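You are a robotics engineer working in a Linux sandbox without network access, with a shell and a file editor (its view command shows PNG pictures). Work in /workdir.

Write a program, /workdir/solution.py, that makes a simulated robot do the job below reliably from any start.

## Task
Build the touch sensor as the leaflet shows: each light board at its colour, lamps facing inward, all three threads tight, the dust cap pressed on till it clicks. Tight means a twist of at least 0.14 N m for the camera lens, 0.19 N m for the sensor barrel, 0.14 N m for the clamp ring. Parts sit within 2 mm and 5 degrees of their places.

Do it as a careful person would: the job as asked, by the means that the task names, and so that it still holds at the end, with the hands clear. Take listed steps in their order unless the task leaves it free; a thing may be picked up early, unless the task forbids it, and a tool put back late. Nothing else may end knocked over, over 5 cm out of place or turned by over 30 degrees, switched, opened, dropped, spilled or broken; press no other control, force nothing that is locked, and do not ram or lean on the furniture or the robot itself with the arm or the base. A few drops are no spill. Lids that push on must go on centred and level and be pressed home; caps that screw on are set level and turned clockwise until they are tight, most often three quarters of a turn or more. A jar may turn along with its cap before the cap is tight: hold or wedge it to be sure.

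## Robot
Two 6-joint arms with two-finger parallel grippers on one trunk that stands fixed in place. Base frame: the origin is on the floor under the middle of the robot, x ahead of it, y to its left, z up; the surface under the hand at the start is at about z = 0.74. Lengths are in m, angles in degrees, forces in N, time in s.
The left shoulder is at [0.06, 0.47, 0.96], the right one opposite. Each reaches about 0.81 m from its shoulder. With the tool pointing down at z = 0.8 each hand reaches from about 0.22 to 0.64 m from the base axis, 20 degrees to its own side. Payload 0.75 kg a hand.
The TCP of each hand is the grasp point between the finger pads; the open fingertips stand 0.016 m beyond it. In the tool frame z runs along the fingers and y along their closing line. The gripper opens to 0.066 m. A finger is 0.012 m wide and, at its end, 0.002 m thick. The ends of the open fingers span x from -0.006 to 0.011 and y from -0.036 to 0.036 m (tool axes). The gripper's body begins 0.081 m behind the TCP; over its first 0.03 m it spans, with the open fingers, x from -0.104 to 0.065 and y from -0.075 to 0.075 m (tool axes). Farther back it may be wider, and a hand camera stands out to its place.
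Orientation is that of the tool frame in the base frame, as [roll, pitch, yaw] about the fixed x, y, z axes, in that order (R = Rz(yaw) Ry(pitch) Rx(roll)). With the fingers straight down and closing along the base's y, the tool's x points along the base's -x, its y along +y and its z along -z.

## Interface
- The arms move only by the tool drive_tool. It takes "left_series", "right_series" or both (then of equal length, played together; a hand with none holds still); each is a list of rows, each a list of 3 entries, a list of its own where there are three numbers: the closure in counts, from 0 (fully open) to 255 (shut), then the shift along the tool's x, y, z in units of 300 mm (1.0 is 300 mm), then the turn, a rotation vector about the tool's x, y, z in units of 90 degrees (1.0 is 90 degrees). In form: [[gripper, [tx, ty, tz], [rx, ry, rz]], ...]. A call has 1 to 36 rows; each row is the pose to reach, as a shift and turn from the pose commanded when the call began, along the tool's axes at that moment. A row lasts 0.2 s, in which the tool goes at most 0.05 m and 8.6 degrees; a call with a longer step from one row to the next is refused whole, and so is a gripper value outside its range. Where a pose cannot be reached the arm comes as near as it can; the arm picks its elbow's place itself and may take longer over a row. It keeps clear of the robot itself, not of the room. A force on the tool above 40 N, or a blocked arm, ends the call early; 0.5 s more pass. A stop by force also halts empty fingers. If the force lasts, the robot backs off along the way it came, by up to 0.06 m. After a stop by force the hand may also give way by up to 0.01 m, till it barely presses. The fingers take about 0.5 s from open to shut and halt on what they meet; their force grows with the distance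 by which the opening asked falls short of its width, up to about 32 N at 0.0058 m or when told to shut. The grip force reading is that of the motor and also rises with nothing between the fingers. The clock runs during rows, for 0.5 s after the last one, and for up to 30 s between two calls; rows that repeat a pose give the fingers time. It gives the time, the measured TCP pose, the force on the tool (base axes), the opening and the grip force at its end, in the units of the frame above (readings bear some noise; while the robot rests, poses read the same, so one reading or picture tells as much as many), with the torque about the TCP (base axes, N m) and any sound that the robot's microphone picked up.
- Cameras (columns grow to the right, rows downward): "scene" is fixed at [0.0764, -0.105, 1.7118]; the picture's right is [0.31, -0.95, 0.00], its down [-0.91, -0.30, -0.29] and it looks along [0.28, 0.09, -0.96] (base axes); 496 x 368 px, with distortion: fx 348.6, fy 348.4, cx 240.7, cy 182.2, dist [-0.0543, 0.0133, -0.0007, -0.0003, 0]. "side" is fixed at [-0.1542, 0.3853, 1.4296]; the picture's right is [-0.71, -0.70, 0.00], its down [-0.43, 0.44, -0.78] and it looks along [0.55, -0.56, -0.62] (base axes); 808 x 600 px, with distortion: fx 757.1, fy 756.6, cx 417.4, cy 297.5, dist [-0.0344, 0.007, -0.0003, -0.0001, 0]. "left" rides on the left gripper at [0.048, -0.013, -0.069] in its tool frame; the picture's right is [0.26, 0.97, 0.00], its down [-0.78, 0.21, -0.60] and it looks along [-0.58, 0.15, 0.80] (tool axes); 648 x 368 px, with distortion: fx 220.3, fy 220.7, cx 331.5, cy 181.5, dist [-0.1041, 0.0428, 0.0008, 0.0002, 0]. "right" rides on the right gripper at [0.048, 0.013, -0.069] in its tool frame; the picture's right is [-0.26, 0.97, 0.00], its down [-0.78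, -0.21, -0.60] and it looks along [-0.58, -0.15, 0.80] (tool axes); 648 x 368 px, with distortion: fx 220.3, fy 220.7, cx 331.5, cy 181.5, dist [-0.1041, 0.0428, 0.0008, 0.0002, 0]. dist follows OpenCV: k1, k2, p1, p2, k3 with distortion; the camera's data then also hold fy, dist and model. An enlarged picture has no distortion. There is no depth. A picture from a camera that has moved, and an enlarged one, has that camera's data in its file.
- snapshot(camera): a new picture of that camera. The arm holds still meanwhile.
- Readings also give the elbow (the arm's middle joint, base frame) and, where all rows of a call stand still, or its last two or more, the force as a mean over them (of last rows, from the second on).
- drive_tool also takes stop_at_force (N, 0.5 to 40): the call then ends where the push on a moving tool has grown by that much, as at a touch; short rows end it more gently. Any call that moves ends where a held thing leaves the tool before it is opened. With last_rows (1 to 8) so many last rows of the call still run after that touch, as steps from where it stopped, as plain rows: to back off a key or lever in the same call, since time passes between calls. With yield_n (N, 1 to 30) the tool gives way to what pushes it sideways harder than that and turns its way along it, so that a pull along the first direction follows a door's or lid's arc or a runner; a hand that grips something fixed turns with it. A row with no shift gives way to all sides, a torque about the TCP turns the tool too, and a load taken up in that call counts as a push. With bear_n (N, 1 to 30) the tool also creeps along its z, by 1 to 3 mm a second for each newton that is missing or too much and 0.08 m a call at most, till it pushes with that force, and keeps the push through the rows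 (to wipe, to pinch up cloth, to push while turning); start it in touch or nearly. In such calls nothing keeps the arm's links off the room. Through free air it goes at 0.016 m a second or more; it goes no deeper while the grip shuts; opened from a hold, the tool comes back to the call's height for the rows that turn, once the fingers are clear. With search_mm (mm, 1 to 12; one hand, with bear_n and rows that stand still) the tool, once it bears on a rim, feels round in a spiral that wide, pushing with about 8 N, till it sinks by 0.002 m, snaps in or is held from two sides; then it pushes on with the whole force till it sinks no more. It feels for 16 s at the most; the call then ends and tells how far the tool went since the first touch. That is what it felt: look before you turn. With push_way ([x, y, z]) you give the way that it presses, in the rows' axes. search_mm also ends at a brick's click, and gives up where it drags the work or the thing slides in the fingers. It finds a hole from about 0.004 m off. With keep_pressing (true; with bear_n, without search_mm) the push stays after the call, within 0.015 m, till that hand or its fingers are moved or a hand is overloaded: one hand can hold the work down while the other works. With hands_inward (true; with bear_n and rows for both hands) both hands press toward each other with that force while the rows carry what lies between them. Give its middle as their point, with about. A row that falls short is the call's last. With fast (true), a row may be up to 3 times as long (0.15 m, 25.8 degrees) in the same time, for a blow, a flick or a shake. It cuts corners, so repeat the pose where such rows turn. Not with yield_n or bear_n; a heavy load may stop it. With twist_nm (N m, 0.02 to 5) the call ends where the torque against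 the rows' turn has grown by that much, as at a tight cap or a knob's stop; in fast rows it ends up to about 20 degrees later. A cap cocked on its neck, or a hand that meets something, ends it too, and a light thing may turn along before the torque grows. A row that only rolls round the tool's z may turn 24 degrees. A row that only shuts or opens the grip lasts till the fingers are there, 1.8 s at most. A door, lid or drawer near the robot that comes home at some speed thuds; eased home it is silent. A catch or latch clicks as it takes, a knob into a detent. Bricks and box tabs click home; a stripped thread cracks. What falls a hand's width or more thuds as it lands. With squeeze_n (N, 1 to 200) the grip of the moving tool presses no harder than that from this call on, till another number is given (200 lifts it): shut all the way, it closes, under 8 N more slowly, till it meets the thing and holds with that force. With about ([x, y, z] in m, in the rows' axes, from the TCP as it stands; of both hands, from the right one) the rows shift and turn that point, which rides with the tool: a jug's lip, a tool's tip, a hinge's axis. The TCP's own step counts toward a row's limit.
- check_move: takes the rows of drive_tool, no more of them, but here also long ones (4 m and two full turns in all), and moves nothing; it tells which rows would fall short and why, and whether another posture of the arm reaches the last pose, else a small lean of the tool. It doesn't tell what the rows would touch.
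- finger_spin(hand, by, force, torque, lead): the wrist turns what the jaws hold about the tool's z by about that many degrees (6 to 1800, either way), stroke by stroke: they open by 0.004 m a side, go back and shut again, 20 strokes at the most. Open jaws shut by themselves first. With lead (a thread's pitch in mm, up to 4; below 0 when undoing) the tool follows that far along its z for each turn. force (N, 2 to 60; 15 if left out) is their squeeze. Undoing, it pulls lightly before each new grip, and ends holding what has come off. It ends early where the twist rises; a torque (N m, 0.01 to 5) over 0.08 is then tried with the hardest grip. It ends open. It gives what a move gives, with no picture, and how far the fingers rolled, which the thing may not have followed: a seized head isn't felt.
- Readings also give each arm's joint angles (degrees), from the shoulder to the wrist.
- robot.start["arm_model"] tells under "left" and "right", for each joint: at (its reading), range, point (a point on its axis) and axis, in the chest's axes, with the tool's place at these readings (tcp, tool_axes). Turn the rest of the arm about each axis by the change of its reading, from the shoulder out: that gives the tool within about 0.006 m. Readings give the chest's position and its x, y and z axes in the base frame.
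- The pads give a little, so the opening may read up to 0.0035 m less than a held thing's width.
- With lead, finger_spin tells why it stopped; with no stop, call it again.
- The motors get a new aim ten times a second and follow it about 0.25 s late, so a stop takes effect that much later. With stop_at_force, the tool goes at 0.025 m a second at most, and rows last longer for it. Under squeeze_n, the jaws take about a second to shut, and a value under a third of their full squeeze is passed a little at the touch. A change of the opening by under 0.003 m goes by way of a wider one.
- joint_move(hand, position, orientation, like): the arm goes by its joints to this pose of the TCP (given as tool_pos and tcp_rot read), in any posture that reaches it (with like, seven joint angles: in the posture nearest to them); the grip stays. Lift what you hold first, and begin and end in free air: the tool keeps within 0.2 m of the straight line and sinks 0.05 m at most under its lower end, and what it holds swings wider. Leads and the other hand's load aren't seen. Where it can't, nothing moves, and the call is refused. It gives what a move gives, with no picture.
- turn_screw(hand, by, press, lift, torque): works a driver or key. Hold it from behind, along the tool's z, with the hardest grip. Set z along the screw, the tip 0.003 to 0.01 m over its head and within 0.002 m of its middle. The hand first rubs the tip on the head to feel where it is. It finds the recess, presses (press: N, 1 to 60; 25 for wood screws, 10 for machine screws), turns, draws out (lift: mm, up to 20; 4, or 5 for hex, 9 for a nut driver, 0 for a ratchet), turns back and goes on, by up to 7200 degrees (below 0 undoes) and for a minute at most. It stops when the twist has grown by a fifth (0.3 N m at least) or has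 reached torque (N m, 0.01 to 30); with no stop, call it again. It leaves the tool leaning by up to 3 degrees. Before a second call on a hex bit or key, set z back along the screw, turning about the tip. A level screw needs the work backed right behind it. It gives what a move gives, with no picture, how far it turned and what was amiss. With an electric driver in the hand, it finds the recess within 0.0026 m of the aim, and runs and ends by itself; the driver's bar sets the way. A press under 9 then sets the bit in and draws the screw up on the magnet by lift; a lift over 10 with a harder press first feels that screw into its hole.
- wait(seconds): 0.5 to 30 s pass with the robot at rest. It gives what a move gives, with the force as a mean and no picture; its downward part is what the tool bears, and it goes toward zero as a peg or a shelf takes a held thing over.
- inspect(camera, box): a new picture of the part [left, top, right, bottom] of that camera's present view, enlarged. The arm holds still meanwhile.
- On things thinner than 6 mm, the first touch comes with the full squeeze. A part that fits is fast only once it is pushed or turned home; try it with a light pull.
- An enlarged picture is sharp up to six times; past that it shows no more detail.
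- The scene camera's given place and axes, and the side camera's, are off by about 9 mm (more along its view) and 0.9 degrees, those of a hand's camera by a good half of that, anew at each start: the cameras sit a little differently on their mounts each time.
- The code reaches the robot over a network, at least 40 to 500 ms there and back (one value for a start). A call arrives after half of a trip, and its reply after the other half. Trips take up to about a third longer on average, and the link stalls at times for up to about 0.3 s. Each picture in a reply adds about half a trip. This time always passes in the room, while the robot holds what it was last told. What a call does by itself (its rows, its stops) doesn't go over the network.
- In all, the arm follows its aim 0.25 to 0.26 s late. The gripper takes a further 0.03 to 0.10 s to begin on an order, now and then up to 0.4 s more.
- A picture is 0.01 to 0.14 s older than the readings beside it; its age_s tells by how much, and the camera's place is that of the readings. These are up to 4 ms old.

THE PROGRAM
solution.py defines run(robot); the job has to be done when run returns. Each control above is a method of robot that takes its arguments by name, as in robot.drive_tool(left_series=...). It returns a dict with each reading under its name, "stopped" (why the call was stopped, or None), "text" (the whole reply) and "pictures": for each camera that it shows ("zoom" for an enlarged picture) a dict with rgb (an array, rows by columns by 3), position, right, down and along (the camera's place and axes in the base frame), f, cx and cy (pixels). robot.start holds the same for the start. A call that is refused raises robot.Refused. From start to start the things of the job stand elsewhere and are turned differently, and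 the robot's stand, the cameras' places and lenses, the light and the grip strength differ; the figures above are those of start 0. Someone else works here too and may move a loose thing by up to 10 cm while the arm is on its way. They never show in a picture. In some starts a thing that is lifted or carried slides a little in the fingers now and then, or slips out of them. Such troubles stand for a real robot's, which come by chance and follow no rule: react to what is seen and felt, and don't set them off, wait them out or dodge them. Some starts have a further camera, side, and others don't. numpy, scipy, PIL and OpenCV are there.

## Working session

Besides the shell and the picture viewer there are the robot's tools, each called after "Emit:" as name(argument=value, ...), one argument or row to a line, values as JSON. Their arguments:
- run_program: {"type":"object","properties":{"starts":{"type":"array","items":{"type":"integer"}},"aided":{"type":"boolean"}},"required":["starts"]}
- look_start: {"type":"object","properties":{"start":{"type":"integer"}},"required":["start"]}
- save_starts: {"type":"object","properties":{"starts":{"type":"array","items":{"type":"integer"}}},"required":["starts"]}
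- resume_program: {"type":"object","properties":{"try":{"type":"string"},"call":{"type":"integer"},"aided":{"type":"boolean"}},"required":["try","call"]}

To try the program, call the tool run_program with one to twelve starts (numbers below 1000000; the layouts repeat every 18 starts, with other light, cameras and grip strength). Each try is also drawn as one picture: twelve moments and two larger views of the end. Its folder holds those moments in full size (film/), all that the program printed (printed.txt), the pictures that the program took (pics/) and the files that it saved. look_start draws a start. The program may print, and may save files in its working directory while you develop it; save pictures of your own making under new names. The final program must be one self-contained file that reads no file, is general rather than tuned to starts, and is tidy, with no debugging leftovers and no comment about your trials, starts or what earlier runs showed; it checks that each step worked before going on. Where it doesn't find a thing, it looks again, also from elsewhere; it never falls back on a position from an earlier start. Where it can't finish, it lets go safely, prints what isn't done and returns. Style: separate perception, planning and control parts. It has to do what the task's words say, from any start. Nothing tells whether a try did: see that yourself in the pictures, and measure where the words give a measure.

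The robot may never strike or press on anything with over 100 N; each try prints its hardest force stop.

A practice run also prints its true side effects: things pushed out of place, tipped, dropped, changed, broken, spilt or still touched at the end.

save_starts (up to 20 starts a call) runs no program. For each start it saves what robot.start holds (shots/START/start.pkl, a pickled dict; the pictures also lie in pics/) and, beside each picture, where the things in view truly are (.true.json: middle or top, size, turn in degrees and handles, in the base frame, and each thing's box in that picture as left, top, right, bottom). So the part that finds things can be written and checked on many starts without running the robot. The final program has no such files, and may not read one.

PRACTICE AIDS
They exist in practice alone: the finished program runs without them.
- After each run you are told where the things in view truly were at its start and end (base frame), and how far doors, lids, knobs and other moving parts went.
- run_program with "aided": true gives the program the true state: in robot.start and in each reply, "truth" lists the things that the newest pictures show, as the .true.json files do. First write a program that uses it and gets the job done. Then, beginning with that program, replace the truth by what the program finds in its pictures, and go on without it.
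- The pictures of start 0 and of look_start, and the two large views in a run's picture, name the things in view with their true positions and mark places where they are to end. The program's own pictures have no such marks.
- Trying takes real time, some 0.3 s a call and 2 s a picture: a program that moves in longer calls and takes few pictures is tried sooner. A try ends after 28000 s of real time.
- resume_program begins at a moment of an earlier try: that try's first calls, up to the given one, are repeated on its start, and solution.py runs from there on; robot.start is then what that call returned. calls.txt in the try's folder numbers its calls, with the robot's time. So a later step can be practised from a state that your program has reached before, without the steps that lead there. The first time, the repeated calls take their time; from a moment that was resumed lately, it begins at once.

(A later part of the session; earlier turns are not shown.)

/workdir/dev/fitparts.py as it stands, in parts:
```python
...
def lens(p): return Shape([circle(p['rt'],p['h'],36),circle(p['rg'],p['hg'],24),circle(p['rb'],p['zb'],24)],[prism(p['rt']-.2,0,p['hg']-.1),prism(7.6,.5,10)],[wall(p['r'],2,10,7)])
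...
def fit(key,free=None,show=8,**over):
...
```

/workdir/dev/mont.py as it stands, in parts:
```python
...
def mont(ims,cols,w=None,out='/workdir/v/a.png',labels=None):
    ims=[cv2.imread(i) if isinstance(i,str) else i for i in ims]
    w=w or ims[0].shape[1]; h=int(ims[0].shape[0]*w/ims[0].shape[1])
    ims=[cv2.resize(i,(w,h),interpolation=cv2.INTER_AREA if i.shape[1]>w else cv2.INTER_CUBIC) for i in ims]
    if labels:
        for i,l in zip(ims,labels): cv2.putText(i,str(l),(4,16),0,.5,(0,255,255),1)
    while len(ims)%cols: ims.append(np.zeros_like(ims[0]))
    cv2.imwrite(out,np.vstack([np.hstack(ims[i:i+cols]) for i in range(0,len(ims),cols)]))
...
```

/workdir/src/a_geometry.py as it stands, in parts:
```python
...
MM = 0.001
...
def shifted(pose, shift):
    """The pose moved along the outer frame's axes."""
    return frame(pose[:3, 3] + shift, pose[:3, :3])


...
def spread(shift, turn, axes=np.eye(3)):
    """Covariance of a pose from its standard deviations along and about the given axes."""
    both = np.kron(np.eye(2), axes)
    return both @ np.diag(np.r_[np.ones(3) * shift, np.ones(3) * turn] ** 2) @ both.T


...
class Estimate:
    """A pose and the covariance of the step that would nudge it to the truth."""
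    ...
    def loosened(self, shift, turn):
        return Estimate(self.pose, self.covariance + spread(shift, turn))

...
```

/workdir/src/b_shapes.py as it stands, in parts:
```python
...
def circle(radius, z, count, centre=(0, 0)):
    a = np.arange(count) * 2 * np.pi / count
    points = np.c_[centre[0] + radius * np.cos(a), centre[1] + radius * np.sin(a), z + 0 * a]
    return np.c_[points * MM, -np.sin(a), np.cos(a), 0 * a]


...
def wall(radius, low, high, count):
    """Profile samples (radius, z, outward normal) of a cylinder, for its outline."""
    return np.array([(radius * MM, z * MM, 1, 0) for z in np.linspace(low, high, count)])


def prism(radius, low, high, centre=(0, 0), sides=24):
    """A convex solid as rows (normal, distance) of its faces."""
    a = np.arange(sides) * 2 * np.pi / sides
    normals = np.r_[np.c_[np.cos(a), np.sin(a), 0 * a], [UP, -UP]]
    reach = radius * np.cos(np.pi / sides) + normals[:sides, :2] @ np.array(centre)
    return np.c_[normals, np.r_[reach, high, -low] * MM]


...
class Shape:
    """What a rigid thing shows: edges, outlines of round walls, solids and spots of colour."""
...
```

```bash
cd /workdir; for f in build load spy x_cal x_views x_ctl replay mont plot fitparts; do echo "### $f"; cat dev/$f.py; done
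```

```text
### build
import sys,glob
src=[open('/workdir/src/head.py').read()]+[open(f).read() for f in sorted(glob.glob('/workdir/src/?_*.py'))]
out=''
for s in src: out+=('\n\n' if s.startswith('# ==') else '')+s
for n in sys.argv[1:]: out+='\n\n'+open(f'/workdir/dev/{n}.py').read()
open('/workdir/solution.py','w').write(out); compile(out,'s','exec'); print(len(out.splitlines()),'lines')
### load
import glob,pickle,sys,time
from mont import mont
def load(G,*names):
    fs=['/workdir/src/head.py']+sorted(glob.glob('/workdir/src/?_*.py'))+[f'/workdir/dev/{n}.py' for n in names if len(n)>2]
    for f in fs: exec(compile(open(f).read(),f,'exec'),G)
    G['np'].set_printoptions(precision=2,suppress=True,linewidth=200)
### spy
import pickle,time,traceback
np.set_printoptions(precision=2,suppress=True,linewidth=200)
LOG=[]
_out=open('out.txt','w'); _print=print
def print(*a,**k): _print(*a,**k,file=_out,flush=True)
def note(tag,**k): LOG.append(dict(tag=tag,**k))
class Spy:
    def __init__(s,robot): s.robot=robot; s.start=robot.start; s.Refused=robot.Refused; s.n=0; s.truth={t['name']:t for t in robot.start.get('truth',[])}
    def __getattr__(s,name):
        f=getattr(s.robot,name)
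        def call(**k):
            r=f(**k); s.n+=1
            for t in r.get('truth',[]): s.truth[t['name']]=t
            note('call',name=name,args=k,n=s.n,r={a:b for a,b in r.items() if a not in('pictures',)},pics=r.get('pictures',{}))
            return r
        return call
def spied(robot,go):
    s=Spy(robot); note('start',r=robot.start); t=time.time()
    try: go(s)
    except Exception: print(traceback.format_exc()); _print(traceback.format_exc()[-600:])
    finally: pickle.dump(LOG,open('log.pkl','wb')); _print('real %.0f s, cpu %.0f s'%(time.time()-t,time.process_time()))
### x_cal
def run(robot): spied(robot,go)
def setup(robot,sides=('left','right')):
    B=np.array(robot.truth['blue light board']['centre'])+[.107,-.15,0]; B[2]=.74
    H={}
    for side,s in(('left',1),('right',-1)):
        h=H[side]=Hand(robot,side); h.model=ArmModel(h.chain,robot.start,inverse(frame(B))); h.swing(frame((.30,.60*s,1.02),leaning(20*DEG*s,0)))
    return B,H
def fit_base(h):
    e=h.model.expected(h.angles,Estimate(np.eye(4),np.zeros((6,6))))
    v,q=h.look(e.position,.06+2*e.doubt); e=h.model.expected(q,Estimate(np.eye(4),spread(.4*MM,.2*DEG)))
    bl=placed(finger_shape(h.width).solids,inverse(h.model.mount()))
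    f=search(v,BASE,e.pose,e.covariance,bl)[0]; f=refine(v,BASE,f.pose,spread(.01,3*DEG),bl,(3,2))
    d=difference(f.pose,e.pose); print(h.side,'base %.2f'%f.support,d[:3]/MM,d[3:]/DEG)
    if f.support>.6: h.model.learn(q,f)
def fit_fingers(h):
    e=h.model.expected(None,Estimate(np.eye(4),spread(.5*MM,.3*DEG))); v,q=h.look(e.position,.05)
    sh=finger_shape(h.width); f=search(v,sh,e.pose,e.covariance)[0]; f=refine(v,sh,f.pose,spread(.003,1*DEG),(),(3,2))
    d=difference(f.pose,e.pose); print(h.side,'fingers %.2f'%f.support,d[:3]/MM,d[3:]/DEG,np.sqrt(np.diag(f.covariance))/([MM]*3+[DEG]*3))
    if f.support>.5: h.model.learn(None,f)
def viewpose(h,target,da,lean,height,off=0):
    az=heading(target-h.model.shoulder)+da*DEG; R=leaning(az,lean*DEG)
    C=frame(axes=R)@h.model.mount(); el=np.arctan2(-C[2,2],norm(C[:2,2]))+off*DEG
    P=target-level(az)*(height+C[2,3]-target[2])/np.tan(el)-C[:3,3]; P[2]=height
    for i in range(50):
        w=P-.216*R[:,2]-h.model.shoulder
        if norm(w)<.585: break
        P-=.003*level(heading(w))
    return frame(P,R)
def calibrate(h):
    s=1 if h.side=='left' else -1; T=np.array([0,0,.015])
    M=viewpose(h,T,0,10,.14); h.swing(inverse(h.model.robot_pose)@M@inverse(FINGERTIPS))
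    for da,lean,z,off in((0,10,.12,0),(-55,8,.08,10),(-45,30,.07,15),(0,35,.07,20),(50,28,.07,15),(60,5,.08,0),(0,-10,.09,-5),(10,18,.06,20)):
        h.glide([viewpose(h,T,da,lean,z,off)]); fit_base(h)
    for w in(.04,.02): h.grip(w); fit_fingers(h)
    h.grip(.066)
    print(h.side,h.model.errors/np.r_[[DEG]*6,[MM]*3,[DEG]*3,[MM]*3,[DEG]*3])
def park(h):
    s=1 if h.side=='left' else -1
    h.glide([shifted(h.pose,[0,0,max(0,.15-h.pose[2,3])])]); h.swing(frame((.30,.60*s,1.02),leaning(20*DEG*s,0)))
### x_views
def go(robot):
    B,H=setup(robot); T=dict(robot.truth)
    for h in H.values():
        calibrate(h)
        for name,t in T.items():
            if not any(k in name for k in('camera','diffuser','board','barrel','window','dome','clamp','dust')): continue
            P=np.array(t['centre'])-B
            if (P[1]>0)!=(h.side=='left'): continue
            r=max(t['size'])*.62+.005
            for da,lean,z,off in((-50,0,.06,0),(0,30,.05,15),(60,15,.05,10),(10,-15,.05,-5)) if 'board' not in name else ((40,0,.05,0),(0,25,.05,15),(-140,5,.05,5)) if 'green' not in name else ((100,5,.05,5),(40,-15,.05,0)):
                M=viewpose(h,P,da,lean,z+(.015 if 'barrel' in name else 0),off)
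                h.glide([shifted(h.pose,[0,0,.03]),shifted(M,[0,0,.03]),M] if norm(M[:3,3]-h.pose[:3,3])>.08 else [M])
                v,q=h.look(apply(inverse(h.model.camera(h.angles)),P),r)
                note('part',name=name,view=v,camera=h.model.camera(q),P=P,t=t,mount=h.model.mount(),width=h.width)
                if 'board' in name:
                    v,q=h.look(apply(inverse(h.model.camera(h.angles)),P),.07); note('rack',view=v,camera=h.model.camera(q),P=np.array(T['blue light board']['centre'])-B,mount=h.model.mount(),width=h.width)
        park(h)
    for e in LOG:
        if 'view' in e: e['pic']=dict(rgb=e['view'].raw,f=e['view'].focal,cx=e['view'].centre[0],cy=e['view'].centre[1],position=e['view'].pose[:3,3],right=e['view'].pose[:3,0],down=e['view'].pose[:3,1],along=e['view'].pose[:3,2]); del e['view']
_vi=View.__init__
def _v2(s,p): _vi(s,p); s.raw=p['rgb']
View.__init__=_v2
### x_ctl
def go(robot):
    B,H=setup(robot); rng=np.random.default_rng(1)
    for h in H.values():
        calibrate(h)
        for k in range(4):
            P=np.r_[rng.uniform(-.02,.02,2),.06]; az=heading(P-h.model.shoulder)+rng.uniform(-30,30)*DEG
            for lean in range(5,50):
                R=leaning(az,lean*DEG)
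                if norm(P-.216*R[:,2]-h.model.shoulder)<.585: break
            M=frame(P,R); h.glide([shifted(M,[0,0,.03])]); h.glide([shifted(M,[0,0,.008])],pace=.008)
            out=[]; d=difference(M,h.pose); print('lean',lean,'coarse',d[:3]/MM+[0,0,8],d[3:]/DEG)
            for i in range(12):
                d=difference(M,h.pose)[:3]; d[2]=-1*MM; h.inch(d); out.append(difference(h.pose,M)[:3]/MM)
            out=np.array(out); print(' lat',np.hypot(out[:,0],out[:,1]).round(1)); print(' z  ',out[:,2].round(1),difference(M,h.pose)[3:]/DEG)
        print(h.play.learnt/DEG)
        park(h)
### replay
def replay(path):
    """yield (entry, {side: aim rows}) tracking commanded poses"""
    L=pickle.load(open(path,'rb')); s0=L[0]['r']; aim={h:read_pose(s0,h) for h in('left','right')}; out=[]
    for e in L[1:]:
        if e['tag']=='call':
            a=e['args']; e['rows']={}
            if e['name']=='joint_move': aim[a['hand']]=frame(a['position'],Rotation.from_euler('xyz',a['orientation'],degrees=True).as_matrix())
            if e['name']=='drive_tool':
                for h in aim:
                    if h+'_series' in a:
                        e['rows'][h]=[aim[h]@frame(np.array(r[1])*.3,rotation(np.array(r[2])*90*DEG)) for r in a[h+'_series']]; aim[h]=e['rows'][h][-1]
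                        if e['r']['stopped']: aim[h]=read_pose(e['r'],h)
            e['aim']=dict(aim)
        out.append(e)
    return s0,out
def torques(K,r):
    h=K.side; T,J=K.motion(K.measured(r)); w=np.r_[r.get(h+'_mean force',r[h+'_wrist_force']),r[h+'_ft_torque']]
    return J.T@np.r_[w[:3],w[3:]+np.cross(-.2*T[:3,2],w[:3])]
### mont
import sys,cv2,numpy as np
def mont(ims,cols,w=None,out='/workdir/v/a.png',labels=None):
    ims=[cv2.imread(i) if isinstance(i,str) else i for i in ims]
    w=w or ims[0].shape[1]; h=int(ims[0].shape[0]*w/ims[0].shape[1])
    ims=[cv2.resize(i,(w,h),interpolation=cv2.INTER_AREA if i.shape[1]>w else cv2.INTER_CUBIC) for i in ims]
    if labels:
        for i,l in zip(ims,labels): cv2.putText(i,str(l),(4,16),0,.5,(0,255,255),1)
    while len(ims)%cols: ims.append(np.zeros_like(ims[0]))
    cv2.imwrite(out,np.vstack([np.hstack(ims[i:i+cols]) for i in range(0,len(ims),cols)]))
if __name__=='__main__':
    mont(sys.argv[3:],int(sys.argv[1]),int(sys.argv[2]),labels=[f.split('/')[-1][:-4] for f in sys.argv[3:]])
### plot
import numpy as np,cv2
COL=[(0,0,220),(220,0,0),(0,150,0),(0,140,255),(180,0,180),(120,120,0),(0,0,0),(128,128,128)]
def panel(series,title='',w=210,h=200,line=False):
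    im=np.full((h,w,3),255,np.uint8); S=[np.array(s,float).reshape(-1,2) for s in series]; A=np.vstack(S)
    if len(A)==0: return im
    lo,hi=A.min(0),A.max(0); hi=np.maximum(hi,lo+1e-9)
    f=lambda p:np.c_[34+(p[:,0]-lo[0])/(hi[0]-lo[0])*(w-40),h-16-(p[:,1]-lo[1])/(hi[1]-lo[1])*(h-32)].astype(int)
    for t in np.linspace(0,1,5):
        y=int(h-16-t*(h-32)); cv2.line(im,(34,y),(w-6,y),(225,)*3); cv2.putText(im,'%.3g'%round(lo[1]+t*(hi[1]-lo[1]),2),(0,y+3),0,.3,(0,0,0))
    for t in (0,.5,1): cv2.putText(im,'%.3g'%(lo[0]+t*(hi[0]-lo[0])),(int(24+t*(w-52)),h-3),0,.3,(0,0,0))
    cv2.putText(im,title,(36,10),0,.35,(0,0,0))
    for s,c in zip(S,COL):
        P=f(s)
        for p in P: cv2.circle(im,tuple(int(x) for x in p),1 if line else 2,c,-1)
        if line and len(P)>1: cv2.polylines(im,[P.astype(np.int32)],False,c)
    return im
def grid(ps,cols,out='/workdir/v/a.png'):
    while len(ps)%cols: ps.append(np.full_like(ps[0],255))
    cv2.imwrite(out,np.vstack([np.hstack(ps[i:i+cols]) for i in range(0,len(ps),cols)]))
### fitparts
import sys; sys.path.insert(0,'/workdir/dev')
from load import *; load(globals(),'bundle')
def rounded(r,z0,dr,dz,count,a0=5,a1=85):
    a=np.linspace(a0,a1,count)*DEG; n=np.c_[np.cos(a)/dr,np.sin(a)/dz]; n/=np.linalg.norm(n,axis=1)[:,None]
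    return np.c_[(r-dr+dr*np.cos(a))*MM,(z0+dz*np.sin(a))*MM,n]
def tube(inner,outer,low,high,sides=16):
    a=np.arange(sides+1)*2*np.pi/sides
    return [hull(np.array([(r*np.cos(b),r*np.sin(b),z) for r in(inner/np.cos(np.pi/sides),outer) for b in a[i:i+2] for z in(low,high)])*MM) for i in range(sides)]
def uprights(deep,wide,low,high,count): return np.vstack([line((i*deep/2,j*wide/2,low),(i*deep/2,j*wide/2,high),count) for i in(1,-1) for j in(1,-1)])
def module(p):
    w=p['w']; return Shape([rectangle(0,p['wt'],p['wt'],p['h'],(8,8)),uprights(p['wu'],p['wu'],5,p['h'],6),rectangle(0,w,w,p['z0'],(6,6)),rectangle(0,p['wb'],p['wb'],p['b0'],(6,6)),rectangle(0,p['wb'],p['wb'],p['b1'],(6,6)),circle(p['rn'],p['hn'],12),rectangle(0,p['s'],p['s'],p['hs'],(3,3))],[block((-8.8,-8.8,0),(8.8,8.8,p['h']-.1)),prism(4,0,p['hn']-.1)])
def lens(p): return Shape([circle(p['rt'],p['h'],36),circle(p['rg'],p['hg'],24),circle(p['rb'],p['zb'],24)],[prism(p['rt']-.2,0,p['hg']-.1),prism(7.6,.5,10)],[wall(p['r'],2,10,7)])
def ring(p): return Shape([circle(p['rt'],p['h'],40),circle(p['ri'],p['hi'],30),circle(p['rc'],p['h'],20),circle(p['r'],0.2,30),circle(p['rj'],p['zj'],20)],tube(9.9,12.7,0.2,p['h']-.1)+tube(8.8,10,1,10.8),[wall(p['r'],1.5,10.5,6)])
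def barrel(p): return Shape([circle(p['rt'],p['h'],48),circle(p['ri'],p['hi'],40),circle(p['rl'],p['hl'],36),circle(p['rs'],p['hs'],36),circle(p['r'],p['z0'],40)],tube(25,28.2,.5,p['hs']-.3)+tube(24.5,25.5,30,p['h']-.2),[wall(p['r'],3,30,12)])
def window(p): return Shape([circle(p['r'],p['h'],48),circle(p['rb'],p['z0'],48)],[],[wall(p['r'],2,10,4)])
def dome(p): return Shape([circle(p['r'],p['hf'],48),circle(p['r'],p['z0'],36),circle(p['rd'],p['hf'],24)],[prism(22.2,0.3,p['hf']-.1),prism(p['rd']-.2,0,p['z1']),prism(p['rd']-3,0,p['z1']+p['dz']*.6)],[wall(p['rd'],4,p['z1'],3),rounded(p['rd'],p['z1'],p['dr'],p['dz'],22)])
def clamp(p): return Shape([circle(p['rt'],p['h'],56),circle(p['ri'],p['hi'],36),circle(p['rc'],p['h'],20),circle(p['ri'],p['hl'],24),circle(p['rb'],p['z0'],40)],tube(26.5,28.7,0.3,p['h']-.1)+tube(19.6,27,p['hl']+.1,p['hi']-.1),[wall(p['r'],2,15,7)])
def cap(p): return Shape([circle(p['rt'],p['h'],56),circle(p['r'],p['z0'],40)],[prism(21.4,0.3,p['h']-.1)],[wall(p['r'],2,15,7)])
def board(p):
    t,w,h=p['t'],p['w'],p['h']; E=[rectangle(0,t,w,h,(3,10)),uprights(t,w,p['lo'],h,10)]; S=[block((-t/2+.1,-w/2+.1,0),(t/2-.1,w/2-.1,h-.1)),block((-15,-20,0),(15,20,p['lo']))]
    for y in(-p['dy'],0,p['dy']):
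        x=-t/2-p['lx']; a,b,c=p['lw']/2,p['l0'],p['l1']
        E.append(outline([(x,y-a,b),(x,y+a,b),(x,y+a,c),(x,y-a,c)],(2,2))); E.append(line((-t/2,y-a,c),(-t/2,y+a,c),2)); S.append(block((x+.1,y-a+.1,b+.1),(0,y+a-.1,c-.1)))
    return Shape(E,S)
SPEC={'camera module':(module,dict(w=18,wt=17.8,wu=17.9,h=18,z0=.2,wb=18.2,b0=2.3,b1=4,rn=4.3,hn=22,s=4,hs=22)),
'camera lens':(lens,dict(rt=7.4,h=11.8,rg=5.3,hg=11.8,rb=7.9,zb=.5,r=8)),
'diffuser ring':(ring,dict(rt=12.9,h=12,ri=8.7,hi=11,rc=9.7,r=13,rj=8.7,zj=1)),
'sensor barrel':(barrel,dict(rt=26,h=42,ri=23.7,hi=41,rl=20.5,hl=35,rs=28.3,hs=34,r=28.5,z0=.3)),
'clear window':(window,dict(r=23,h=12,rb=23,z0=0.1)),
'gel dome':(dome,dict(r=22.5,hf=3,z0=0.1,rd=17.5,z1=9,dr=12,dz=10)),
'clamp ring':(clamp,dict(rt=29,h=18,ri=19,hi=17,rc=20,hl=12,rb=29.3,z0=.5,r=29.5)),
'dust cap':(cap,dict(rt=21.6,h=17.3,r=22,z0=.2)),
'board':(board,dict(t=3,w=16,h=29,lo=11,dy=4.6,lx=1,lw=3.2,l0=21.5,l1=25.5))}
D=pickle.load(open('dev/parts.pkl','rb'))
def fit(key,free=None,show=8,**over):
    make,par=SPEC[key]; par={**par,**over}; items=[];poses=[];pri=[];cams=[]
    for e in D:
        if e['tag']!='part' or key not in e['name']: continue
        v=View(e['pic']); t=e['t']; P=e['P'].copy(); P[2]=t['foot_top_z'][0]-.74
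        M=yawed(t['yaw']*DEG if key=='camera module' else 0,P+([.001,0,0]))
        est=Estimate(M,spread([1.5*MM,1.5*MM,.3*MM if key!='board' else .7*MM],np.array([.15,.15,1.5])*DEG*(1 if key!='board' else 5))).within(inverse(e['camera']))
        if not v.holds(v.pixels(est.position),40) or est.position[2]>.2 or est.position[2]<.03 or v.focal<300: continue
        bl=placed(finger_shape(e['width']).solids,inverse(e['mount']))
        f=search(v,make(par),est.pose,est.loosened(.7*MM,0).covariance,bl)[0]
        if f.count<40 or f.support<.25: continue
        items.append((v,len(poses),make,bl)); poses.append(f.pose); pri.append((est.pose,est.covariance)); cams.append((e['camera'],M))
    par,poses=bundle(items,par,free or list(par),poses,[10,8,6,4,3,3,2],pri,pw=.5)
    print(key,len(items),'support',np.array([refine(v,make(par),poses[g],spread(.002,1*DEG),bl,(2,2)).support for v,g,_,bl in items]))
    print('  offs',' '.join(str((difference(C@P,M)[:3]/MM).round(1)) for (C,M),P in zip(cams,poses)))
    ims=[draw(v,make(par),poses[g],bl=bl,gamma=.6) for v,g,_,bl in items]
    out=[]
    for im,(v,g,_,_) in list(zip(ims,items))[:show]:
        U=v.pixels(apply(poses[g],make(par).seen_edges(poses[g])[:,:3])); c=(U.min(0)+U.max(0))/2; r=(U.max(0)-U.min(0)).max()/2+10; k=160/r
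        out.append(cv2.warpAffine(im,np.array([[k,0,160-k*c[0]],[0,k,160-k*c[1]]]),(320,320),flags=cv2.INTER_CUBIC))
    while len(out)<show: out.append(np.zeros((320,320,3),np.uint8))
    return out
if __name__=='__main__':
    ims=[]
    for k in sys.argv[1:]: ims+=fit([s for s in SPEC if k in s][0],show=4)
    mont(ims,4)
```

View /workdir/start0/pics/000_side.png

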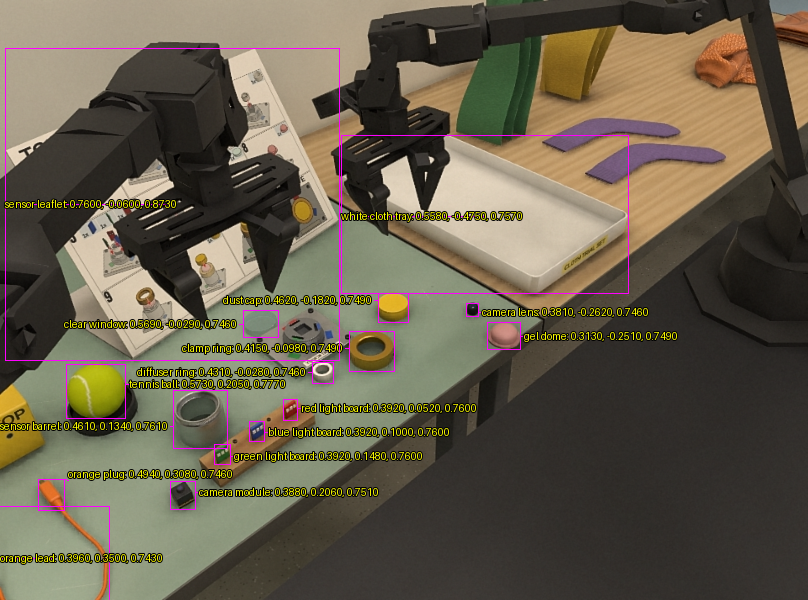

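```bash
cd /workdir; ls runs/012_start2 runs/012_start2/pics | head -100; ls v
```

```text
runs/012_start2:
calls.txt
film
film.png
log.pkl
out.txt
pics
printed.txt
solution.py

runs/012_start2/pics:
000_left.json
000_left.png
000_right.json
000_right.png
000_scene.json
000_scene.png
000_side.json
000_side.png
006_zoom.json
006_zoom.png
009_zoom.json
009_zoom.png
011_zoom.json
011_zoom.png
014_zoom.json
014_zoom.png
016_zoom.json
016_zoom.png
019_zoom.json
019_zoom.png
021_zoom.json
021_zoom.png
024_zoom.json
024_zoom.png
026_zoom.json
026_zoom.png
028_zoom.json
028_zoom.png
032_zoom.json
032_zoom.png
034_zoom.json
034_zoom.png
037_zoom.json
037_zoom.png
039_zoom.json
039_zoom.png
042_zoom.json
042_zoom.png
044_zoom.json
044_zoom.png
047_zoom.json
047_zoom.png
049_zoom.json
049_zoom.png
052_zoom.json
052_zoom.png
053_zoom.json
053_zoom.png
055_zoom.json
055_zoom.png
056_zoom.json
056_zoom.png
059_zoom.json
059_zoom.png
060_zoom.json
060_zoom.png
062_zoom.json
062_zoom.png
063_zoom.json
063_zoom.png
067_zoom.json
067_zoom.png
068_zoom.json
068_zoom.png
072_zoom.json
072_zoom.png
073_zoom.json
073_zoom.png
077_zoom.json
077_zoom.png
078_zoom.json
078_zoom.png
082_zoom.json
082_zoom.png
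083_zoom.json
083_zoom.png
087_zoom.json
087_zoom.png
089_zoom.json
089_zoom.png
091_zoom.json
091_zoom.png
094_zoom.json
094_zoom.png
098_zoom.json
098_zoom.png
102_zoom.json
102_zoom.png
105_zoom.json
a.png
b.png
scenes_a.png
scenes_b.png
```

```bash
cd /workdir; cat dev/bundle.py; time python3 dev/fitparts.py barrel window dome clamp
```

```text
"""Offline fit of shape dimensions: items = [(view, group, make(par)->Shape, blockers)], poses per group (camera<-thing)."""
from scipy.optimize import least_squares
def all_edges(shape,pose):
    eye=inverse(pose)[:3,3]; r,z,out,up=shape.profile.T
    c=(out*r+up*(z-eye[2]))/np.maximum(out*norm(eye[:2]),1e-9); S=[shape.edges]; ok=[np.ones(len(shape.edges),bool)]
    for side in(-1,1):
        a=heading(eye)+side*np.arccos(np.clip(c,-1,1)); P=np.c_[r*np.cos(a),r*np.sin(a),z]; N=np.c_[out*np.cos(a),out*np.sin(a),up]
        t=np.cross(N,P-eye); t/=np.linalg.norm(t,axis=1,keepdims=True)+1e-12; S.append(np.c_[P,t]); ok.append(np.abs(c)<1)
    return np.vstack(S),np.concatenate(ok)
def bundle(items,par,free,poses,reaches,priors=None,pw=.3,verbose=True):
    par=dict(par); poses=[p.copy() for p in poses]
    for R in reaches:
        obs=[]
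        for v,g,make,bl in items:
            sh=make(par); M=poses[g]; E,ok=all_edges(sh,M); P=apply(M,E[:,:3])
            ok&=~hidden(P,placed(sh.solids,M))&~hidden(P,bl,.4*MM)&v.holds(v.pixels(P),R+3)&(P[:,2]>.015); i=np.nonzero(ok)[0]
            if len(i)<5: obs.append(None); continue
            n=v.normals(P[i],E[i,3:]@M[:3,:3].T); uv=v.pixels(P[i]); wh,stg=v.edge_candidates(uv,n,R)
            b=(stg*np.exp(-.5*(wh/(R*.6))**2)).argmax(1); r=np.arange(len(i)); wh,stg=wh[r,b],stg[r,b]; k=stg>.15
            obs.append((i[k],uv[k]+n[k]*wh[k,None],n[k],stg[k]))
        nf=len(free); sc=np.array([MM]*3+[DEG]*3)
        def one(j,sh,M):
            i,uv,n,w=obs[j]; return w*((items[j][0].pixels(apply(M,all_edges(sh,M)[0][i,:3]))-uv)*n).sum(1)
        p0=np.array([par[k] for k in free])
        for it in range(4):
            H=np.zeros((nf+6*len(poses),)*2); b=np.zeros(len(H)); allr=[]; cache={}
            for j,(v,g,make,bl) in enumerate(items):
                if obs[j] is None: continue
                if make not in cache: cache[make]=(make(par),[make({**par,k:par[k]+1e-3}) for k in free])
                sh,shs=cache[make]; M=poses[g]; r=one(j,sh,M); allr.append(r)
                J=np.array([(one(j,s2,M)-r)/1e-3 for s2 in shs]+[(one(j,sh,nudged(M,e*sc*1e-3))-r)/1e-3 for e in np.eye(6)]).T
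                w=1/(1+(r/max(.35,R/5))**2); idx=np.r_[np.arange(nf),nf+6*g+np.arange(6)].astype(int)
                H[np.ix_(idx,idx)]+=J.T@(J*w[:,None]); b[idx]-=J.T@(w*r)
            H[np.arange(nf),np.arange(nf)]+=pw**2; b[:nf]-=pw**2*(np.array([par[k] for k in free])-p0)
            for g,M in enumerate(poses):
                s=slice(nf+6*g,nf+6*g+6); H[s,s]+=np.eye(6)*1e-3
                if priors: 
                    W=np.linalg.inv(priors[g][1]/np.outer(sc,sc)); H[s,s]+=W; b[s]-=W@(difference(M,priors[g][0])/sc)
            x=np.linalg.solve(H,b)
            for k,d in zip(free,x): par[k]+=d
            poses=[nudged(M,x[nf+6*g:][:6]*sc) for g,M in enumerate(poses)]
    if verbose: print('median res %.3f n %d'%(np.median(np.abs(np.concatenate(allr))),len(np.concatenate(allr))),{k:round(float(par[k]),2) for k in free})
    return par,poses
def draw(v,shape,pose,im=None,bl=(),col=(0,255,255),gamma=1):
    if im is None: im=(255*np.clip(v.rgb[:,:,::-1]/255,0,1)**gamma).astype(np.uint8).copy()
    for u in v.pixels(apply(pose,shape.seen_edges(pose,bl)[:,:3])):
        if np.abs(u).max()<5000: cv2.circle(im,tuple(int(x) for x in u*16),10,col,-1,cv2.LINE_AA,4)
    return im
median res 0.116 n 380 {'rt': 25.62, 'h': 40.96, 'ri': 23.38, 'hi': 40.15, 'rl': 20.42, 'hl': 34.59, 'rs': 28.13, 'hs': 35.07, 'r': 28.4, 'z0': -0.48}
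sensor barrel 3 support [0.84 0.82 0.81]
  offs [-0.1 -0.2  0. ] [ 0.3  0.3 -0.2] [0.3 0.5 0.2]
median res 0.103 n 292 {'r': 22.92, 'h': 10.83, 'rb': 22.92, 'z0': 0.44}
clear window 3 support [0.78 0.76 0.8 ]
  offs [-1.1  0.5 -0. ] [-0.7 -0.3 -0.1] [-0.9 -0.6  0.1]
median res 0.139 n 550 {'r': 22.37, 'hf': 2.27, 'z0': -0.72, 'rd': 17.91, 'z1': 8.95, 'dr': 12.99, 'dz': 8.87}
gel dome 6 support [0.88 0.87 0.82 0.7  0.86 0.9 ]
  offs [-1.2  0.6 -0.2] [-1.6  0.1 -0.2] [-0.5  0.4 -0.1] [-0.5  0.4 -0.2] [-0.9  0.6  0.4] [-0.2 -0.5  0.3]
median res 0.180 n 358 {'rt': 29.01, 'h': 16.12, 'ri': 18.59, 'hi': 14.88, 'rc': 19.85, 'hl': 14.88, 'rb': 28.38, 'z0': -3.4, 'r': 29.67}
clamp ring 2 support [0.79 0.83]
  offs [ 1.7 -0.1 -0.1] [1.7 1.4 0.1]
real	0m5.086s
user	0m4.984s
sys	0m0.195s
```

View /workdir/v/a.png

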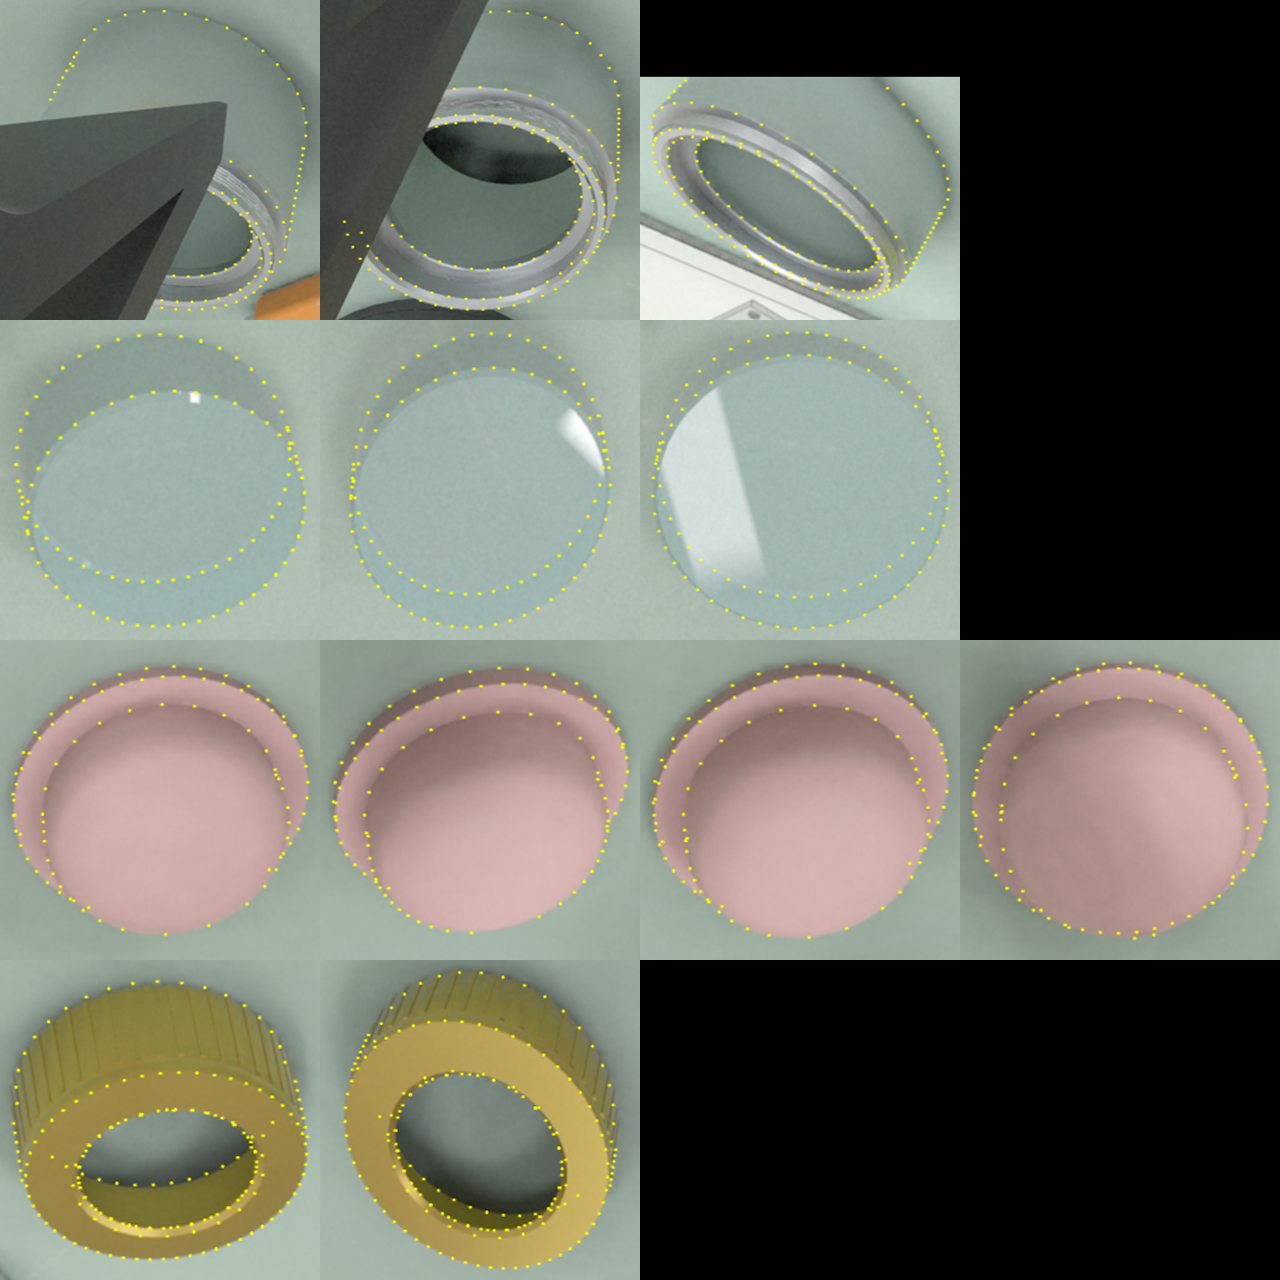

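```bash
cd /workdir; python3 - <<'E'
import re
s=open('dev/fitparts.py').read()
s=s.replace("est=Estimate(M,spread(","e=dict(e,camera=shifted(e['camera'],[0,0,.0007])); est=Estimate(M,spread(")
s=s.replace("b0=2.3,b1=4,rn=4.3,hn=22,s=4,hs=22","b0=3.2,b1=5.2,rn=3.9,hn=22,s=3.7,hs=22").replace("h=18,z0=.2,wb","h=17.6,z0=.2,wb")
s=s.replace("def lens(p): return Shape([circle(p['rt'],p['h'],36),circle(p['rg'],p['hg'],24),circle(p['rb'],p['zb'],24)],[prism(p['rt']-.2,0,p['hg']-.1),prism(7.6,.5,10)],[wall(p['r'],2,10,7)])","def lens(p): return Shape([circle(p['rt'],p['h'],36),circle(p['rg'],p['hg'],24),circle(p['rb'],p['zb'],24)],[prism(7.3,.5,10)],[wall(p['r'],2,10,7)])")
open('dev/fitparts.py','w').write(s)
E
python3 dev/fitparts.py module lens dust clamp
```

```text
median res 0.278 n 766 {'w': 17.06, 'wt': 17.77, 'wu': 17.74, 'h': 17.69, 'z0': 0.58, 'wb': 17.83, 'b0': 3.81, 'b1': 5.6, 'rn': 3.77, 'hn': 22.04, 's': 3.72, 'hs': 22.14}
camera module 8 support [0.77 0.8  0.74 0.84 0.79 0.69 0.72 0.72]
  offs [ 0.4  0.7 -0.3] [-0.1  1.1  0.1] [ 0.1  0.1 -0.4] [ 0.3  0.4 -0.1] [-0.9 -0.6  0.1] [-1.  -0.2  0.1] [-1.2 -1.1  0.3] [-1.3 -1.1  0.2]
median res 0.236 n 334 {'rt': 7.46, 'h': 9.93, 'rg': 5.1, 'hg': 10.09, 'rb': 8.13, 'zb': -2.0, 'r': 8.34}
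camera lens 4 support [0.76 0.43 0.81 0.79]
  offs [0.  0.7 0. ] [-2.1 -0.3 -0.2] [0.7 2.1 0. ] [1.3 2.2 0.1]
median res 0.108 n 88 {'rt': 21.41, 'h': 18.07, 'r': 21.48, 'z0': 2.27}
dust cap 1 support [0.95]
  offs [ 0.5 -0.1  0. ]
median res 0.186 n 356 {'rt': 29.01, 'h': 16.78, 'ri': 18.59, 'hi': 15.54, 'rc': 19.85, 'hl': 15.54, 'rb': 28.44, 'z0': -2.29, 'r': 29.69}
clamp ring 2 support [0.81 0.83]
  offs [ 1.7 -0.1 -0.1] [1.7 1.5 0.1]
```

View /workdir/v/a.png

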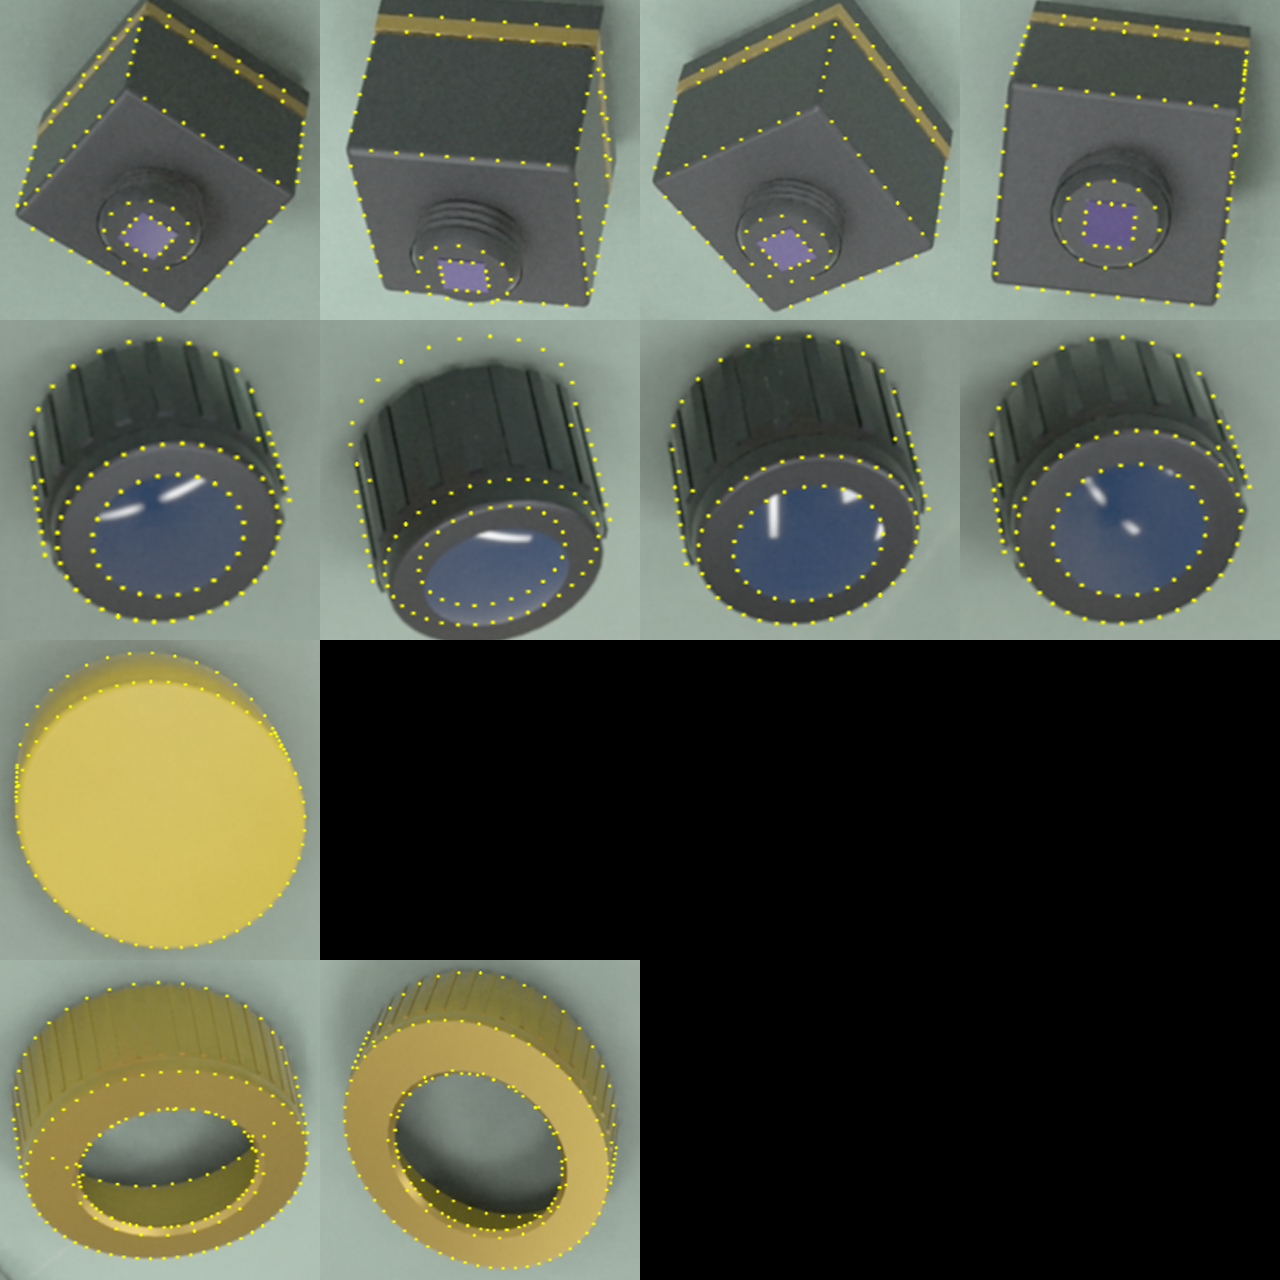

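```bash
cd /workdir; cat > /tmp/f2.py <<'E'
import sys; sys.argv=['x']; exec(open('/workdir/dev/fitparts.py').read().split("if __name__")[0].replace("loosened(.7*MM,0)","loosened(1.3*MM,0)"))
ims=[]
ims+=fit('camera lens',['rt','h','rg','hg','r','rb'],4,zb=.1,rb=8.1,h=12,hg=12.1,rg=5.1,r=8.2)
ims+=fit('clamp ring',['rt','h','ri','hi','rc','r','rb'],4,z0=.1,h=18,hi=17,hl=14,ri=18.6,rc=19.7)
ims+=fit('sensor barrel',['rt','h','ri','hi','rl','hl','rs','hs','r'],4,z0=.1,rt=25.6,h=41.6,ri=23.4,hi=40.8,rl=20.4,hl=35.3,rs=28.1,hs=35.7,r=28.4)
ims+=fit('gel dome',['r','hf','rd','z1','dr','dz'],4,z0=.1)
fit('clear window',['r','h'],4,z0=.1)
fit('diffuser ring',None,4)
fit('board',None,4,h=28.8,l0=20.9,l1=24.7,dy=5,lx=1.2,lw=3.45)
R=[e for e in D if e['tag']=='rack']
mont([e['pic']['rgb'][:,:,::-1] for e in R[:6]],2,640)
E
python3 /tmp/f2.py
```

```text
median res 0.215 n 354 {'rt': 7.34, 'h': 11.86, 'rg': 5.01, 'hg': 12.05, 'r': 8.22, 'rb': 8.02}
camera lens 4 support [0.77 0.74 0.82 0.8 ]
  offs [-1.4  1.   0. ] [-2.2 -0.3 -0.3] [ 0.8  0.4 -0.1] [0.8 1.  0.2]
median res 0.169 n 333 {'rt': 29.31, 'h': 15.28, 'ri': 18.79, 'hi': 14.03, 'rc': 20.06, 'r': 30.01, 'rb': 30.47}
clamp ring 2 support [0.78 0.83]
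  offs [2.  1.7 0.1] [1.2 2.5 0.1]
median res 0.115 n 382 {'rt': 25.64, 'h': 41.59, 'ri': 23.4, 'hi': 40.78, 'rl': 20.43, 'hl': 35.22, 'rs': 28.14, 'hs': 35.7, 'r': 28.42}
sensor barrel 3 support [0.85 0.83 0.81]
  offs [ 0.  -0.2  0. ] [ 0.4  0.3 -0.2] [0.4 0.4 0.2]
median res 0.136 n 549 {'r': 22.35, 'hf': 3.08, 'rd': 17.9, 'z1': 9.71, 'dr': 12.72, 'dz': 8.83}
gel dome 6 support [0.87 0.87 0.82 0.71 0.87 0.9 ]
  offs [-1.3  0.6 -0.2] [-1.6  0.  -0.2] [-0.5  0.3 -0.1] [-0.6  0.4 -0.2] [-0.9  0.4  0.4] [-0.1 -0.6  0.3]
median res 0.096 n 294 {'r': 23.06, 'h': 10.64}
clear window 3 support [0.78 0.76 0.78]
  offs [-0.8  1.2  0.2] [-1.   0.1  0.1] [-0.8 -0.3  0.1]
median res 0.088 n 847 {'rt': 12.68, 'h': 11.62, 'ri': 8.72, 'hi': 10.79, 'rc': 9.53, 'r': 12.97, 'rj': 8.75, 'zj': 0.37}
diffuser ring 7 support [0.82 0.87 0.84 0.86 0.86 0.87 0.95]
  offs [0.1 1.  0.2] [ 0.2  0.4 -0.1] [ 0.1  0.5 -0.1] [ 0.9  1.3 -0.1] [ 0.3  0.7 -0. ] [ 0.1  0.7 -0.1] [0.1 1.3 0.2]
median res 0.074 n 456 {'t': 3.06, 'w': 15.99, 'h': 28.78, 'lo': 11.04, 'dy': 5.0, 'lx': 1.2, 'lw': 3.45, 'l0': 20.86, 'l1': 24.66}
board 6 support [0.95 0.94 0.99 0.93 0.93 0.98]
  offs [0.8 0.1 0.1] [1.4 0.8 0. ] [ 1.   0.6 -0.3] [0.5 0.8 0.1] [1.4 0.4 0. ] [1.5 0.2 0. ]
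```

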